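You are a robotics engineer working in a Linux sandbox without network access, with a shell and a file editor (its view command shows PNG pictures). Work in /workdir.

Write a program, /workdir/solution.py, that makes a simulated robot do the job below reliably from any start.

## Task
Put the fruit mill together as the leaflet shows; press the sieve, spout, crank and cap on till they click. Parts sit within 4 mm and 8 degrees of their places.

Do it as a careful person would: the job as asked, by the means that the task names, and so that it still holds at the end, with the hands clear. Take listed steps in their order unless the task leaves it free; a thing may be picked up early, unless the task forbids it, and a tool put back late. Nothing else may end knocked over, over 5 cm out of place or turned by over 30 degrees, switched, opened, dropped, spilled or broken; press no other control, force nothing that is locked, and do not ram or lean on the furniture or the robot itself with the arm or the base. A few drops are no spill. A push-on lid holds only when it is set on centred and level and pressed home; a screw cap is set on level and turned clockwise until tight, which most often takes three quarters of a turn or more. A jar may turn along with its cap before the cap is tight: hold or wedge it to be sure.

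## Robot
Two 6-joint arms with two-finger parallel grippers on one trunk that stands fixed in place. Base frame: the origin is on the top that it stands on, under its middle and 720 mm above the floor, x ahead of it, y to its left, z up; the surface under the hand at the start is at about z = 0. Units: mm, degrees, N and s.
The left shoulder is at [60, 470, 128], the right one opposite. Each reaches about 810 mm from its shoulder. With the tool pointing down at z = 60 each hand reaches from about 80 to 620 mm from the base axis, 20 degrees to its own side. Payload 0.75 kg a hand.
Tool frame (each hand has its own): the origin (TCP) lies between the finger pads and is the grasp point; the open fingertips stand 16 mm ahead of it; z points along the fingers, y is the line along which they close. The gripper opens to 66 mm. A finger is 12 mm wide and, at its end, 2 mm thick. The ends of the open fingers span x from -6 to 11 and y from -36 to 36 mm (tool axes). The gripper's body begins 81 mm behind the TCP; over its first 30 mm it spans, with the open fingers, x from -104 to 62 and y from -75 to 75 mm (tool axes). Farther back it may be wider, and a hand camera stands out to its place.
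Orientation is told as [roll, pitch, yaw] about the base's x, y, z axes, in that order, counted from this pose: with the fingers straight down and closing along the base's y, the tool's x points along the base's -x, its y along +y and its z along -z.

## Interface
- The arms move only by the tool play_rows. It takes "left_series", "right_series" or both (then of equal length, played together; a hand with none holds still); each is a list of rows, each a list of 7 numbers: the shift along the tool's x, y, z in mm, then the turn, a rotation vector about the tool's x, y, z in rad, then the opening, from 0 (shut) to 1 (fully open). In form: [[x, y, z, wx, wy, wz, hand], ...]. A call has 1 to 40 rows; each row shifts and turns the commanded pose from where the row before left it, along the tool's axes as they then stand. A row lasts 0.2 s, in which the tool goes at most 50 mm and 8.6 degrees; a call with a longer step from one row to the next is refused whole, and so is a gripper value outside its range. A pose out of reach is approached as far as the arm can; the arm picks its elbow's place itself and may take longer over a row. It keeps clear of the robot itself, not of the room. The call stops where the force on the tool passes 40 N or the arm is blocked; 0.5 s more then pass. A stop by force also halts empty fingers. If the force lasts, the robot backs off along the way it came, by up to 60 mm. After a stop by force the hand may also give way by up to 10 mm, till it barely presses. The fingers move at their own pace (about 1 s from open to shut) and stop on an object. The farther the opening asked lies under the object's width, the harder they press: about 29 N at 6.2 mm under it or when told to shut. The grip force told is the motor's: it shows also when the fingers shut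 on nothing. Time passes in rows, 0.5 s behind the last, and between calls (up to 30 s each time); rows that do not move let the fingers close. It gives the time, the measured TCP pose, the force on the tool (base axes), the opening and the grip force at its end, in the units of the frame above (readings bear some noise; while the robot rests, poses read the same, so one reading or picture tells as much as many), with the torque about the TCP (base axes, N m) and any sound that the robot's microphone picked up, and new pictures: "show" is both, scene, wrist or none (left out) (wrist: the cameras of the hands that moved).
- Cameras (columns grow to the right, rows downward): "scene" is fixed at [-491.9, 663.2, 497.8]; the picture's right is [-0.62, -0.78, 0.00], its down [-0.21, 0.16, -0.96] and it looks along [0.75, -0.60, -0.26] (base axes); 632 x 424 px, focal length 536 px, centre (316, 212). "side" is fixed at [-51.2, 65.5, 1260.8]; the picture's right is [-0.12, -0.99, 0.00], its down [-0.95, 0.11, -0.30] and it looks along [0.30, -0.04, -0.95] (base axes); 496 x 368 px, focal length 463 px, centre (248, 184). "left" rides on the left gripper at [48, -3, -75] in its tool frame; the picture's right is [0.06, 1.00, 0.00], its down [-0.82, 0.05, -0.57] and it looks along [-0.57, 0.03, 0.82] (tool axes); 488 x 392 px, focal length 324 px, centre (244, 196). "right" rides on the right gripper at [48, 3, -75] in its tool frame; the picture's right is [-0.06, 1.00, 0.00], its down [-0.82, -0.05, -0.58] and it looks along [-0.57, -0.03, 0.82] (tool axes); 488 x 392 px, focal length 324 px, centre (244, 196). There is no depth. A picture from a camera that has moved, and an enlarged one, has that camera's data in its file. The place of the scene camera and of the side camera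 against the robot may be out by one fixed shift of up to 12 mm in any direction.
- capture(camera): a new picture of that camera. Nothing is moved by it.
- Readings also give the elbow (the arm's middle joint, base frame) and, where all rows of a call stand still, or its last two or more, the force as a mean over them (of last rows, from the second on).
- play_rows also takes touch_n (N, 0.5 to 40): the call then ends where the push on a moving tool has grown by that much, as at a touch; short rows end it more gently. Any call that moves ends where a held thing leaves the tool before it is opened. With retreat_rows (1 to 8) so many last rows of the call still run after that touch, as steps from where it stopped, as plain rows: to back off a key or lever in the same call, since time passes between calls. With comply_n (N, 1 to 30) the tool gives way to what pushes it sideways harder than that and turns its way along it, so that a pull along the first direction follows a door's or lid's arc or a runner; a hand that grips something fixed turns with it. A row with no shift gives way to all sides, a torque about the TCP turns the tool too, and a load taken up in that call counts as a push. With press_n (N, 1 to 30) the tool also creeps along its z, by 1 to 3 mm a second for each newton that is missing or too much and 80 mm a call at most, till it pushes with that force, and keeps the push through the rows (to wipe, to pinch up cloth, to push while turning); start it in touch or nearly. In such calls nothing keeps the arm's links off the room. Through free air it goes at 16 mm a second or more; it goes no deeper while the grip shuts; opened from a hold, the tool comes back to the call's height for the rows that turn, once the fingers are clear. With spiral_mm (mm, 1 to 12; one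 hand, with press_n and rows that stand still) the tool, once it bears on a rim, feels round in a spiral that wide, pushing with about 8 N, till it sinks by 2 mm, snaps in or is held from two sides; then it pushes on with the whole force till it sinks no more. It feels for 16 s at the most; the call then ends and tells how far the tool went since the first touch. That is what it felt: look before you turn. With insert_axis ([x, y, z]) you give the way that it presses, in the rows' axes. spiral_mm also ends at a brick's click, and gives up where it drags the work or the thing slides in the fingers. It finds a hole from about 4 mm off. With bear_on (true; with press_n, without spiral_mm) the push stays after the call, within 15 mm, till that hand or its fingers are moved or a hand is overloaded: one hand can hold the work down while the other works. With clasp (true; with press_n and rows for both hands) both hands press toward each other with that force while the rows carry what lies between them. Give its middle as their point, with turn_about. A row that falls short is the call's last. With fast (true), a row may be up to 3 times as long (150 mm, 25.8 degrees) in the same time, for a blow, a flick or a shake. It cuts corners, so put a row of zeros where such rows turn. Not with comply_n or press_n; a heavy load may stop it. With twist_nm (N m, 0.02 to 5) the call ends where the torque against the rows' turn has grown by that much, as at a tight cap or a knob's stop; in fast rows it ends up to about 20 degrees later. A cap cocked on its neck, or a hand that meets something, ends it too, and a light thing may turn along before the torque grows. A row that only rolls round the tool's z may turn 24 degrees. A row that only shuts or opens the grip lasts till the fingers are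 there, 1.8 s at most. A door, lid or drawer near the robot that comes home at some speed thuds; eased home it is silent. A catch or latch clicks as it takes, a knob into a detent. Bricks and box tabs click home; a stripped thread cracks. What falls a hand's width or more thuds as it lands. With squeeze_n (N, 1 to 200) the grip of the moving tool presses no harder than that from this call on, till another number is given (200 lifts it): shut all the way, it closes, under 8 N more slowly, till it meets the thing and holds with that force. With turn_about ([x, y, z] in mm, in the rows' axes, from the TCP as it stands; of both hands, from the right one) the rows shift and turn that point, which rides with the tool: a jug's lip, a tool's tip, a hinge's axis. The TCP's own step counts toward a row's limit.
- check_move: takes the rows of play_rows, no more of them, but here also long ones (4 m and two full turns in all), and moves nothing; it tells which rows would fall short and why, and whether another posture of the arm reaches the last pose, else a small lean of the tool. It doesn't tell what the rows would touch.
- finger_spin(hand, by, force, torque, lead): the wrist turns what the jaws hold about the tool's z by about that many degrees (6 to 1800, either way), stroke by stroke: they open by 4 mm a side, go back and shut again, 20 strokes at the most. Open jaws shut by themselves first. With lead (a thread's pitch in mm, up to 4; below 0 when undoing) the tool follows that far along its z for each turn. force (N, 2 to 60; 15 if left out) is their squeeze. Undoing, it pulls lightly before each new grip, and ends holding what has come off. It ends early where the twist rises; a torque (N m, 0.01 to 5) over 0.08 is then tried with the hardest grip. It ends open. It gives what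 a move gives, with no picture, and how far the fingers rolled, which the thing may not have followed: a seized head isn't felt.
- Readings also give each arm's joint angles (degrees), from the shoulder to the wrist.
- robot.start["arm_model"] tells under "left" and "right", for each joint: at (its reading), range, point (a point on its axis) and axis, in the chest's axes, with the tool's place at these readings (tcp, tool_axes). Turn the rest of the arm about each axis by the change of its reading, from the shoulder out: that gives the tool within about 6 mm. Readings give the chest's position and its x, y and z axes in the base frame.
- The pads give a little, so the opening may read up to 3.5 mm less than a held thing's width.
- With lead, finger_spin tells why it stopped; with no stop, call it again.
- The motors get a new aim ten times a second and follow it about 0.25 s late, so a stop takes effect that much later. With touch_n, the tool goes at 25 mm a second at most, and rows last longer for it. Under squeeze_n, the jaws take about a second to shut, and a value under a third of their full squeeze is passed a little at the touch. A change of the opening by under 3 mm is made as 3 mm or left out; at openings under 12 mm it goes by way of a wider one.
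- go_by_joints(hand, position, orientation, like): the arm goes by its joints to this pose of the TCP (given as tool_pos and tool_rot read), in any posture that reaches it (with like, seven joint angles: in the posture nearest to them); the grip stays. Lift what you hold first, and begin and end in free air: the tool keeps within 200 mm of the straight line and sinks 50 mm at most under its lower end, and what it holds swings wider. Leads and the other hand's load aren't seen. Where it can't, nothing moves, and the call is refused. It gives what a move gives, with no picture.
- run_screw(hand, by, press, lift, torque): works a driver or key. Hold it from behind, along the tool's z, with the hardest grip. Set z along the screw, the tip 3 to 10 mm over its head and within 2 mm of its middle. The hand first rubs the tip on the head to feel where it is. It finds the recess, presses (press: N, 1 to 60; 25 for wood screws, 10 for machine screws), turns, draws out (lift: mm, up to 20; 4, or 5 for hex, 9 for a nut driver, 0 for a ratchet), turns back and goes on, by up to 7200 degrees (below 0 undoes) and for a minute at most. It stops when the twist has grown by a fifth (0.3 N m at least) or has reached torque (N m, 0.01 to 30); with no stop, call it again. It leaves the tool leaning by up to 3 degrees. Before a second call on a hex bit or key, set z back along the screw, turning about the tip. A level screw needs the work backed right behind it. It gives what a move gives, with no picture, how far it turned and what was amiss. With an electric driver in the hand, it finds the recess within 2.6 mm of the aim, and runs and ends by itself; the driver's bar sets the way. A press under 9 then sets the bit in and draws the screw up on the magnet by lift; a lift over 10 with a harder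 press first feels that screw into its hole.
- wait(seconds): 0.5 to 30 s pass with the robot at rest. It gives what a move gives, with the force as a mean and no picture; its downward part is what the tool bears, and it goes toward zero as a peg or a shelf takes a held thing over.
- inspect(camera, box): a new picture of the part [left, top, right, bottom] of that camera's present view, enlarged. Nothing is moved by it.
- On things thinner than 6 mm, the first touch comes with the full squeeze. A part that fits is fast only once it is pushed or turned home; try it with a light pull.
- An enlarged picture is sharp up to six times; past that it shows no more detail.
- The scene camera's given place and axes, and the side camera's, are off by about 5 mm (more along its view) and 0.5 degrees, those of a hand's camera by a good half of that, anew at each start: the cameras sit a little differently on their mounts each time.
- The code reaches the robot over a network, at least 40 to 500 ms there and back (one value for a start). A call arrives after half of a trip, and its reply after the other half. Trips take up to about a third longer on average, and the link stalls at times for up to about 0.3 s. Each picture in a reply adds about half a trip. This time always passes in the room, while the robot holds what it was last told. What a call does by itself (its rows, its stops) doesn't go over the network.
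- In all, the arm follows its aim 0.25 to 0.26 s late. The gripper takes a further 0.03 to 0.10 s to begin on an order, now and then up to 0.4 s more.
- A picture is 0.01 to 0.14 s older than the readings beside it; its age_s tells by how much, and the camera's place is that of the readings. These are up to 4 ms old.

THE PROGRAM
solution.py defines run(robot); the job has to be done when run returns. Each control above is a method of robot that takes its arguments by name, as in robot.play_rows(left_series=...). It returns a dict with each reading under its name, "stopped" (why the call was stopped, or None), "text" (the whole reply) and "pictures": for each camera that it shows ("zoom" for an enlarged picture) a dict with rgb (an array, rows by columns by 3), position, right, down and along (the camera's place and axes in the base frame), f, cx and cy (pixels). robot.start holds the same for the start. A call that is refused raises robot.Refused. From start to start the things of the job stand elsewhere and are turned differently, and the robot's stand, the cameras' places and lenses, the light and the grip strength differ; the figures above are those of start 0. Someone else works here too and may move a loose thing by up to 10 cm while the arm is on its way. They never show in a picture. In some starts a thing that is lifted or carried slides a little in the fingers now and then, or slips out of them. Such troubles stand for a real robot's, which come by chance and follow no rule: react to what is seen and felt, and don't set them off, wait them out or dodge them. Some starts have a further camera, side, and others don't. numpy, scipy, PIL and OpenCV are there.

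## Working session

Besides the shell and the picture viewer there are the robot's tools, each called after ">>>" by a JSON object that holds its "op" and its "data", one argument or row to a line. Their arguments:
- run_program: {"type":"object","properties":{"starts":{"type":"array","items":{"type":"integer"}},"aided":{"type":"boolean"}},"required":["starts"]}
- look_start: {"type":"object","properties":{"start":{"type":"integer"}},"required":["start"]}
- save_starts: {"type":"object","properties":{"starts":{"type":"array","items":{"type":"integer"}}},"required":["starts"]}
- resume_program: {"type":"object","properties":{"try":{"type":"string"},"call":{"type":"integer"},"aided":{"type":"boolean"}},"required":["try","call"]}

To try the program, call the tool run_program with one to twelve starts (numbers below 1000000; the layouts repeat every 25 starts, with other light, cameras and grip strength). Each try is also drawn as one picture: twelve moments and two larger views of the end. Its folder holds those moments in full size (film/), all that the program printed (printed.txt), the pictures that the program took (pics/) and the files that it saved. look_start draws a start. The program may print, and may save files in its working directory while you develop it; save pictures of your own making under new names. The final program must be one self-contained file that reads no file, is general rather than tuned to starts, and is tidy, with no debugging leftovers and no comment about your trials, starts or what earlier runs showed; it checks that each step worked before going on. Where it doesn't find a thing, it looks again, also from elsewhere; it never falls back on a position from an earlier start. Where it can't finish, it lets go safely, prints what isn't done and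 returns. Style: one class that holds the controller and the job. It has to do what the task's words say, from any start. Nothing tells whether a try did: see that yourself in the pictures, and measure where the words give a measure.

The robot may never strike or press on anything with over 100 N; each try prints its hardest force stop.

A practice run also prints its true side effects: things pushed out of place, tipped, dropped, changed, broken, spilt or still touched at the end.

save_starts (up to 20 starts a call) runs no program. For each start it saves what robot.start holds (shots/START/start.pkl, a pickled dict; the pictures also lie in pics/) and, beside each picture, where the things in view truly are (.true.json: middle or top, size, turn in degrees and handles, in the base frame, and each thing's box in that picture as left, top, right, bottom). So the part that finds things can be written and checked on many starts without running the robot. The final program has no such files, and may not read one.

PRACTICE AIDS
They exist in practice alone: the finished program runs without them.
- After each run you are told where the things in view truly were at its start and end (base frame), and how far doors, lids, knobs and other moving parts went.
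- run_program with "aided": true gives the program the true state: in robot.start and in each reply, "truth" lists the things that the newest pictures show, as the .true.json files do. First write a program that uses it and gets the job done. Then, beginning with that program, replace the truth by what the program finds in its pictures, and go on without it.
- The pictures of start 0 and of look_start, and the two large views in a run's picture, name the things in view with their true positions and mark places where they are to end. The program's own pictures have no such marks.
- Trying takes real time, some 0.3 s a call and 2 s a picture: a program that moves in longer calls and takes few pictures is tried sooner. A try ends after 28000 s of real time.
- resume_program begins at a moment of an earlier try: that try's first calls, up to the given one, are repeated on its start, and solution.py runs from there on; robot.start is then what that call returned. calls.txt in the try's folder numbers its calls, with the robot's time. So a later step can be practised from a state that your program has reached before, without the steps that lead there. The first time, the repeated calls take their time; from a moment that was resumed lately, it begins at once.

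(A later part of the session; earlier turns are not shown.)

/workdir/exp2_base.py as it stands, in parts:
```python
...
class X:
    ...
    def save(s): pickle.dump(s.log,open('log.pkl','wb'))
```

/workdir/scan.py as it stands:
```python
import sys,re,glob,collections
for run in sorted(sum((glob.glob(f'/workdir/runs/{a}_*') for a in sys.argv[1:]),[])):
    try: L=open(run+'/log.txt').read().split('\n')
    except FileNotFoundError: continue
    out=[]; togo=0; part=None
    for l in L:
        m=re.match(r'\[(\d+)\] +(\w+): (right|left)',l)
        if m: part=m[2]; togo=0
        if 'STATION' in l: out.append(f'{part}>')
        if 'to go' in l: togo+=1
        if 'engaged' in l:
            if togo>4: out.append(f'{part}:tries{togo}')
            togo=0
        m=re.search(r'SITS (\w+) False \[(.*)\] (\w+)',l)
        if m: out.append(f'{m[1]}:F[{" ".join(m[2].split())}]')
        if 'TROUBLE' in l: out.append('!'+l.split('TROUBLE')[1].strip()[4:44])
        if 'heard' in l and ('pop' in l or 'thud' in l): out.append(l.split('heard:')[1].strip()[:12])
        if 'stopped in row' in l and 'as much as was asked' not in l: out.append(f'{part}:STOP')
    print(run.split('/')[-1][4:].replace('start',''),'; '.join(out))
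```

```bash
cd /workdir && python3 scan.py 073; grep -v "tint\|approach" runs/073_start270/log.txt | awk -F'[][]' '$2>=250 && $2<=460' | awk '{k=$1; if($2=="match"){c[k]++; if(c[k]>3) next} print}' | cut -c1-210
```

```text
269 pusher>; seal:F[4.1 1. 0.6]; collar:F[3.2 1.1 0.5]; crank:tries5
270 !collar is not where it was seen; collar:F[56.8 0.9 11.2]; !collar is not where it was seen; !collar cannot be taken where it lies; !collar is not where it was seen; collar>; hopper:tries5
271 seal:F[5.3 1. 0.2]; cap:tries6; cap:F[2.6 1.4 9.4]
272 collar>; crank:tries7
273 
274 cup:F[3.8 1.9 5.5]
[251]   match loaded 0.43 504 [-0.1 -0.3  0.2] [-0.  0. -0.]
[251]   match collar 0.53 114 [0.1 0.6 0.5] [-0.1  0.   0.2]
[259]   grip 0 -> 22.1 33.0
[260]   match collar 0.47 88 [-0.1  0.2  0.2] [-0.   0.   0.1]
[260]   match collar 0.47 88 [-0.1  0.2  0.2] [-0.   0.   0.1]
[260]   match collar 0.48 86 [-0.1  0.1  0.1] [-11.5   1.8   0.1]
[262]   match collar 0.24 104 [0.2 0.6 0.5] [ 1.7 -0.1 -0.1]
[262] PUT collar final
[264]   match collar 0.27 104 [-0.1 -0.5  0.5] [-0.5  0.1 -0.1]
[264]   match mill 0.11 134 [-6.4 -0.8 -2. ] [ 0.  -0.  -0.2]
[264]   match auger 0.09 48 [0.1 0.  0.1] [-0.  -0.   0.1]
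[264]   to go 63.1
[268]   match collar 0.25 103 [ 0. -0.  0.] [-0.2 -0.   0.3]
[268]   match mill 0.07 153 [-2.6  0.3  1. ] [-0.  -0.  -0.1]
[268]   match auger 0.0 0 [0. 0. 0.] [0. 0. 0.]
[268]   to go 46.3
[271]   match collar 0.25 102 [-0.  -0.3  0.3] [-0.3 -0.  -0.2]
[271]   match mill 0.07 149 [-3.   0.5  0.9] [-0.   0.  -0.1]
[271]   match auger 0.04 26 [-0.1 -0.  -0. ] [ 0.  0. -0.]
[271]   to go 31.9
[271] engaged 38.5 at [-31.9   0.    0. ] rot [ 0.2 -0.5  0. ] aim [ 2.6 -0.3  6.1] F [-7. -5.  4.] gap 22.1
[272] seated at [-3.7 -0.   4. ] rot [-0.5  0.1 -0.2] aim [6.6 2.5 9.2] F [-30. -13.   4.] gap 22.2
[273]   grip 30.4 -> 30.1 0.0
[275]   grip 66.0 -> 66.0 0.0
[276]   match mill 0.06 190 [-2.8 -1.4 -0.4] [ 0.  -0.  -0.1]
[276]   match collar 0.08 87 [-3.4  0.6 -0.3] [ 0.1 -0.   0.1]
[276] TROUBLE the collar is not where it was seen 
[276] checkpoint trouble276
[276] FIND AGAIN collar [299.93 -87.9  109.16]
[278] RESTATE [ 1.6 -0.5 -0.1 -0.9  0.2  1.4] False
[279]   restated [ 0.  -0.5 -0.1  0.   0.   0. ]
[281]   match mill 0.42 700 [-0.2 -0.4  0.3] [-0.  -0.  -0.1]
[283]   match mill 0.52 495 [-0.1 -0.4  1. ] [ 0.  -0.   0.1]
[285]   match mill 0.46 525 [-0.3 -0.1 -0.6] [ 0.2 -0.2 -0. ]
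[285]   match rack 0.17 1419 [ 9.2  0.5 -1.2] [0.3 0.3 0.5]
[285]   match rack 0.4 1485 [-11.2   4.5  -0.5] [0.1 0.2 0.4]
[287]   match mill 0.0 0 [ 0. -0.  0.] [0. 0. 0.]
[287]   match rack 0.4 452 [ 0.5  0.5 -0.1] [-0.  -0.1  0.2]
[289]   match mill 0.58 515 [-0.2 -0.7  0.1] [-0.  -0.  -0.1]
[292]   match mill 0.0 0 [ 0. -0.  0.] [0. 0. 0.]
[292]   match rack 0.37 462 [ 0.1 -0.  -0.3] [0.3 0.1 0.2]
[292]   match collar 0.12 140 [-0.8 -1.7  0.1] [-4.5 -0.1 -2.3]
[292] FOUND collar [300. -34. 104.] [-0.16 -0.98 -0.09]
[292] SITS collar False [56.8  0.9 11.2] False
[292] collar: left cost 6.2 g1.8 w23.4 d1.5 pick z[-0.1 -0.4 -0.9] x[ 0.1  0.9 -0.4] put z[ 0.  -0.5 -0.9] x[-0.   0.9 -0.5]
[293]   grip 41.4 -> 40.9 0.2
[296]   match collar 0.15 113 [ 3.9 -4.  -0.1] [ 0.4 -0.  -0.4]
[296] TROUBLE the collar is not where it was seen 
[296] checkpoint trouble296
[297] FIND AGAIN collar [299.7  -34.46 104.45]
[327]   match rack 0.43 1612 [-2.8 -2.9  0.1] [0.1 0.1 0.3]
[327]   match rack 0.17 1768 [16.9  1.9 -0.3] [ 0.2 -0.4  0.1]
[327]   match collar 0.08 61 [ 0.  -3.1 -1.5] [0.9 0.  0.4]
[327] FOUND collar [ 290. -278.   19.] [ 0.79 -0.61  0.04]
[327] TROUBLE the collar cannot be taken where it lies 
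[327] checkpoint trouble327
[327] FIND AGAIN collar [ 289.53 -277.67   19.39]
[329]   match mill 0.43 576 [ 0.1 -0.4  0.1] [ 0.2  0.1 -0.1]
[331]   match mill 0.46 700 [-0.2  0.3  0. ] [ 0.1 -0.1 -0.2]
[333]   match mill 0.48 603 [-0.2 -0.3  0.4] [ 0.3 -0.  -0.1]
[333]   match rack 0.2 543 [19.9  1.9 -0.2] [-0.8  0.6 -6.9]
[333]   match rack 0.38 387 [13.3 -2.5  0.9] [ 0.1 -0.1  8.4]
[335]   match mill 0.42 418 [ 0.1 -0.3  0.8] [ 0.2 -0.1 -0.1]
[337]   match mill 0.48 627 [-0.   0.2  0.3] [ 0.1  0.1 -0.1]
[339]   match mill 0.51 331 [0.1 0.3 1.4] [ 0.1  0.1 -0.1]
[339]   match collar 0.17 140 [-5.9 -4.2  2.1] [-0.2  0.  -8.3]
[339]   match collar 0.14 141 [-8.3 -4.6 -0.6] [-0.3  0.  -4.3]
[368]   match rack 0.41 1445 [-3.1 -3.4  0.2] [0.1 0.  0.4]
[368]   match rack 0.16 1815 [18.  -5.2 -0.1] [ 0.1 -0.7 -0.4]
[368]   match collar 0.12 58 [ 1.  -3.7 -2.7] [ 0.9  0.  -0.6]
[370]   match mill 0.0 0 [ 0. -0.  0.] [0. 0. 0.]
[370]   match rack 0.0 0 [-0.  0.  0.] [0. 0. 0.]
[372]   match mill 0.5 173 [0.7 0.2 0.6] [-0.   0.4 -0.1]
[374]   match mill 0.58 211 [ 0.4 -1.1  1.1] [ 0.2  0.2 -0.1]
[374]   match collar 0.21 202 [ 4.  -0.5 -1. ] [-0.1  0.3  0.1]
[374]   match collar 0.28 260 [4.1 6.1 2.1] [-0.   1.5  0.7]
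[374] FOUND collar [ 496. -197.   30.] [ 1.   -0.08  0.04]
[374] collar: right cost 8.4 g3.0 w23.4 d1.5 pick z[ 0.4 -0.  -0.9] x[-0.9  0.1 -0.4] put z[ 0.2 -0.3 -0.9] x[ 0.   0.9 -0.3]
[375]   grip 41.4 -> 40.9 0.1
[377]   match collar 0.16 106 [ 3.6 -7.3  0.3] [-0. -0. -3.]
[381]   match collar 0.15 107 [ 0.6 -0.7 -0.4] [-0.  -0.1 -3.6]
[381] TROUBLE the collar is not where it was seen 
[381] checkpoint trouble381
[382] FIND AGAIN collar [ 499.92 -204.51   30.58]
[383]   grip 66.0 -> 66.0 0.0
[412]   match rack 0.44 1578 [ 5.2 -3.6  0.1] [0.  0.1 0.4]
[412]   match rack 0.18 1800 [20.4 -6.4  0.5] [ 0.  -0.   0.4]
[412]   match collar 0.08 59 [ 0.9 -3.8 -1.6] [0.8 0.  0.4]
[413]   grip 66.0 -> 66.0 0.0
[416]   match mill 0.0 0 [ 0. -0.  0.] [0. 0. 0.]
[416]   match rack 0.58 149 [ 2.2 -1.7 -2.1] [-0.2 -0.1  0.1]
[418]   match mill 0.57 30 [ 1.2  1.  -1.5] [-0.1 -0.4 -0.4]
[418]   match rack 0.43 479 [ 4.1  0.7 -2.1] [ 0.1 -0.4  0.1]
[420]   match mill 0.0 0 [ 0. -0.  0.] [0. 0. 0.]
[420]   match rack 0.46 273 [ 2.3  1.4 -2.6] [-0.3  0.1 -0. ]
[420]   match collar 0.46 232 [ 1.4 -2.1  0.4] [ 0.  -1.3  0.1]
[420] FOUND collar [297. 208.  12.] [1.   0.   0.02]
[420] collar: left cost 19.0 g20.0 w12.2 d4.0 pick z[ 0.   0.3 -0.9] x[ 0.  -0.9 -0.3] put z[ 0.  0. -1.] x[ 0. -1.  0.] STATION [384.  40.  19.] z[1. 0. 0.]
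[421]   grip 19.2 -> 19.3 0.0
[423]   match collar 0.37 45 [ 1.9 -3.1 -0.9] [ 0.  -0.  -0.5]
[425]   match collar 0.46 45 [-0.4  0.5 -1.1] [-0.  -0.   0.2]
[429]   grip 0 -> 11.5 32.9
[430]   match collar 0.53 24 [ 0.3  0.9 -0.1] [0.8 0.  0.4]
[432]   match collar 0.0 0 [-0. -0.  0.] [0. 0. 0.]
[432]   match collar 0.0 0 [-0. -0.  0.] [0. 0. 0.]
[432]   match collar 0.44 25 [-0.1  1.5  0.4] [1.5 0.1 0. ]
[432] PUT collar [384.  40.  19.]
[434]   match collar 0.45 25 [ 0.  -0.  -0.1] [-0.   0.2 -0.1]
[440]   grip 19.2 -> 19.5 0.0
[442]   grip 66.0 -> 66.0 0.0
[443]   match collar 0.27 45 [ 0.4 -1.7 -0.5] [-0.  -0.  -0.2]
[443] collar: left cost 10.0 g1.8 w23.4 d1.5 pick z[ 0.5 -0.2 -0.9] x[-0.9 -0.1 -0.5] put z[ 0.3 -0.5 -0.8] x[ 0.2  0.9 -0.5]
[444]   grip 41.4 -> 40.9 0.1
[446]   match collar 0.54 111 [-3.8 -0.3 -0.8] [-0.   0.3  0.2]
[449]   match collar 0.54 97 [-0.5  0.2 -0.7] [ 0.   0.3 -0.2]
[451]   grip 0 -> 22.2 33.8
[452]   match collar 0.18 70 [2.1 0.6 3.2] [-0.   2.6 -0.5]
[452]   match collar 0.18 70 [2.  0.6 3.3] [-0.   2.6 -0.5]
[452]   match collar 0.19 67 [1.2 0.4 2.4] [-0.  -1.6  0.1]
[454]   match collar 0.49 94 [ 1.2  0.  -0.6] [ 0.  -0.6  0.9]
[454] PUT collar final
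[456]   match collar 0.49 95 [ 0.  -0.1 -0. ] [ 0.  -0.   0.4]
[456]   match mill 0.44 497 [-4.7 -0.4 -0.2] [-0.2  0.3 -0.4]
[456]   match auger 0.35 63 [ 0.2  0.3 -0.6] [ 0.1  0.  -0.4]
[456]   to go 66.8
[459]   match collar 0.51 95 [-0.   0.1  0.1] [-0.4  0.  -0.1]
[459]   match mill 0.47 489 [-4.9  0.5 -0.3] [-0.5  0.4 -0.4]
[459]   match auger 0.35 25 [-0.1 -0.  -0.1] [ 0.1  0.  -0.2]
[459]   to go 46.9
```

```bash
cd /workdir && grep "^\[2[45][0-9]\]" runs/073_start270/log.txt | grep -v tint | cut -c1-200 | head -20; python3 -c "
from PIL import Image
ims=[Image.open(f'runs/073_start270/o_{n}.jpg').resize((732,588)) for n in ('0264_mill','0271_mill','0262_collar','0456_mill')]
W=Image.new('RGB',(1464,1176))
for k,i in enumerate(ims): W.paste(i.rotate(180),(k%2*732,k//2*588))
W.save('pics/m.png')"; grep -n "^def match" -A62 src/b_vision2.py | head -130
```

```text
[240] press 5 2 1 5 5 4 14 17 19 19! -5 side [-1.56 -8.5 ] drag 6
[240] after at [ 2.1  1.7 -0.8] rot [ 0.1  0.1 -0.3] aim [-2.6 -0.3  1.1] F [-5.  8. -6.] gap 30.0
[240] seated at [ 2.4  0.7 -0.3] rot [ 0.1 -0.  -0.1] aim [-2.6 -0.3  1.1] F [-5.  8. -6.] gap 30.0
[241]   grip 38.2 -> 37.9 0.0
[243]   grip 66.0 -> 66.0 0.0
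[244]   match mill 0.41 454 [0.4 0.1 1.1] [ 0.   0.  -0.1]
[244]   match spout 0.59 161 [-0.7  0.7  1.1] [-0.6 -6.2 -0. ]
[244] SITS spout True [2.8 1.9 0.6] True
[244] checkpoint spout
[244] collar: left cost 6.8 g1.8 w23.4 d1.5 pick z[-0.1 -0.5 -0.9] x[ 0.1  0.9 -0.5] put z[ 0.  -0.5 -0.9] x[-0.   0.9 -0.5]
[245]   grip 41.4 -> 40.9 0.0
[248]   match loaded 0.43 582 [-1.5  1.3 -2.7] [ 0.3  0.5 -0.2]
[248]   match collar 0.47 112 [0.1 0.7 0.5] [ 0.5 -0.1 -0.1]
[250]   approach 1.7/-1.7 0.6/-0.1
[251]   match loaded 0.43 504 [-0.1 -0.3  0.2] [-0.  0. -0.]
[251]   match collar 0.53 114 [0.1 0.6 0.5] [-0.1  0.   0.2]
[258]   approach 2.4/1.1 0.7/-0.4 1.4/-0.3 1.5/0.3 1.1/-1.3 1.1/1.8 0.4/-0.1
[259]   grip 0 -> 22.1 33.0
3:def match(views, thing, T, prior, others=(), reach=0, rolls=(0,), scales=(1,), pivot=None):
4-    """Lays a thing, thought to be at T, on its edges. Reach: how many pixels off it may be."""
5-    pivot = apply(T, thing.middle) if pivot is None else pivot
6-    edges = [visible_edges(v, [(thing.solids, T)], others) for v in views]
7-    found = Bag(T=T, score=0.0, points=0, H=np.zeros((6, 6)), pivot=pivot)
8-    if sum(len(e.P) for e in edges) < 25:
9-        return found
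10-    M = np.eye(4)
11-    if reach:
12-        few = [thin(e, 300) for e in edges]
13-        best = int(np.argmax([len(e.P) * v.f / norm(pivot - v.T[:3, 3]) for v, e in zip(views, edges)]))
14-        starts = [M] + slide_over(views[best], edges[best], reach, rolls, scales,
15-                                  lambda shifts: tinted(views[best], thing, T, others, shifts))
16-        ends = [settle(views, few, prior, pivot, start, (7, 4, 3))[0] for start in starts]
17-        M = max(ends, key=lambda M: sum(backing(v, e, M, 1.5) @ e.W for v, e in zip(views, few))
18-                * (0.1 + min(tinted(views[best], thing, M @ T, others), 0.6)))
19-    for reaches in ((5, 3), (3, 2)):
20-        edges = [thin(visible_edges(v, [(thing.solids, M @ T)], others), 700) for v in views]
21-        back = inverse(M)
22-        edges = [Bag(P=apply(back, e.P), D=e.D @ back[:3, :3].T, W=e.W) for e in edges]
23-        M, found.H = settle(views, edges, prior, pivot, M, reaches)
24-    found.T, found.pivot, found.points = M @ T, apply(M, pivot), sum(len(e.P) for e in edges)
25-    found.score = sum(backing(v, e, M) @ e.W for v, e in zip(views, edges)) / (sum(e.W.sum() for e in edges) + 8)
26-    return found
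27-
28-
29:def match_thread(views, thing, found, others):
30-    """Betters the fit of a thing that has a thread, by trying it turned about its axis."""
31-    if not any(solid.kind == 'cord' for solid in thing.solids):
32-        return found
33-    prior = stiffness((4, 4, 8), 3, found.T[:3, :3])
34-    fits = [match(views, thing, T, prior, others, 6) for T in rolled(found.T, range(0, 360, 30))]
35-    return Bag(**vars(max(fits, key=lambda fit: fit.score)), colour=found.colour)
36-
37-
38-# Against the table's colour: the mean and spread of log(r / g) and log(b / g), and the range of log(g).
39-TINTS = dict(blue=(-0.3, 0.14, 0.25, 0.12, -9, 9), yellow=(0.16, 0.1, -1.1, 0.33, -9, 9),
40-             red=(0.95, 0.3, -0.06, 0.14, -9, 9), wood=(0.24, 0.08, -0.38, 0.1, -9, 9),
41-             white=(0, 0.06, -0.04, 0.07, 0.04, 9), steel=(0, 0.08, 0, 0.1, -9, 9),
42-             brass=(0.27, 0.12, -0.85, 0.25, -9, 9), rust=(0.75, 0.22, -0.25, 0.15, -9, 9),
43-             brown=(0.45, 0.13, -0.25, 0.12, -9, 9), black=(0, 0.15, 0, 0.18, -9, -0.55))
44-OPPOSITES = dict(bare='wood', dull='white')
45-
46-
47-def table_tone(views, places):
48-    """The logarithm of the table's colour, from the commonest grey at these places."""
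49-    found = []
50-    for view in views:
51-        uv, depth = project(view, places)
52-        found.append(np.log(sample(view.smooth, uv[None])[0][in_picture(view, uv, depth)] + 8))
53-    found = np.vstack(found)
54-    hue = found[:, ::2] - found[:, 1:2]
55-    centre = vec(0.03, -0.1)
56-    for width in (0.25, 0.15, 0.1, 0.07, 0.07):
57-        weight = np.exp(-dots(hue - centre, hue - centre) / width ** 2) * (found[:, 1] > np.log(60))
58-        centre = weight @ hue / (weight.sum() + 1e-9)
59-    return np.r_[centre[0], 0, centre[1]] + np.median(found[weight >= 0.5 * weight.max(), 1])
60-
61-
62-def tint_at(view, name, pixels):
63-    """How much each of the pixels looks like the tint, from 0 to 1."""
64-    if name in OPPOSITES:
65-        return 1 - tint_at(view, OPPOSITES[name], pixels)
66-    if name not in view.maps:
67-        r, g, b = np.moveaxis(np.log(view.smooth + 8) - view.tone.astype(np.float32), -1, 0)
68-        a0, sa, b0, sb, low, high = TINTS[name]
69-        like = np.exp(-(((r - g - a0) / sa) ** 2 + ((b - g - b0) / sb) ** 2) ** 2 / 12)
70-        like *= np.clip(0.5 + np.minimum(g - low, high - g) / 0.2, 0, 1)
71-        view.maps[name] = np.rint(255 * cv2.GaussianBlur(like.astype(np.float32), (0, 0), 1.0)).astype(np.uint8)
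72-    return sample(view.maps[name], pixels) / 255
73-
74-
75-def shown_at(views, middles, radius, others):
76-    """For each view, the indices of the places that it shows."""
77-    shown = []
78-    for view in views:
79-        uv, depth = project(view, middles)
80-        margin = view.f * radius / np.maximum(depth, 50)
81-        near = np.flatnonzero((depth > 0) & (abs(uv - view.centre) < view.size / 2 + margin[:, None]).all(1))
82-        shown.append(near[~concealed(others, middles[near], view.T[:3, 3])])
83-    return shown
84-
85-
86-def mean_over(views, shown, places, marks, value):
87-    """For each place, the mean of value(view, points, pixels) over marks and views; near views count most."""
88-    total, count = np.zeros(len(places)), np.zeros(len(places))
89-    for view, near in zip(views, shown):
90-        if len(near):
91-            points = places[near, None] + marks
```

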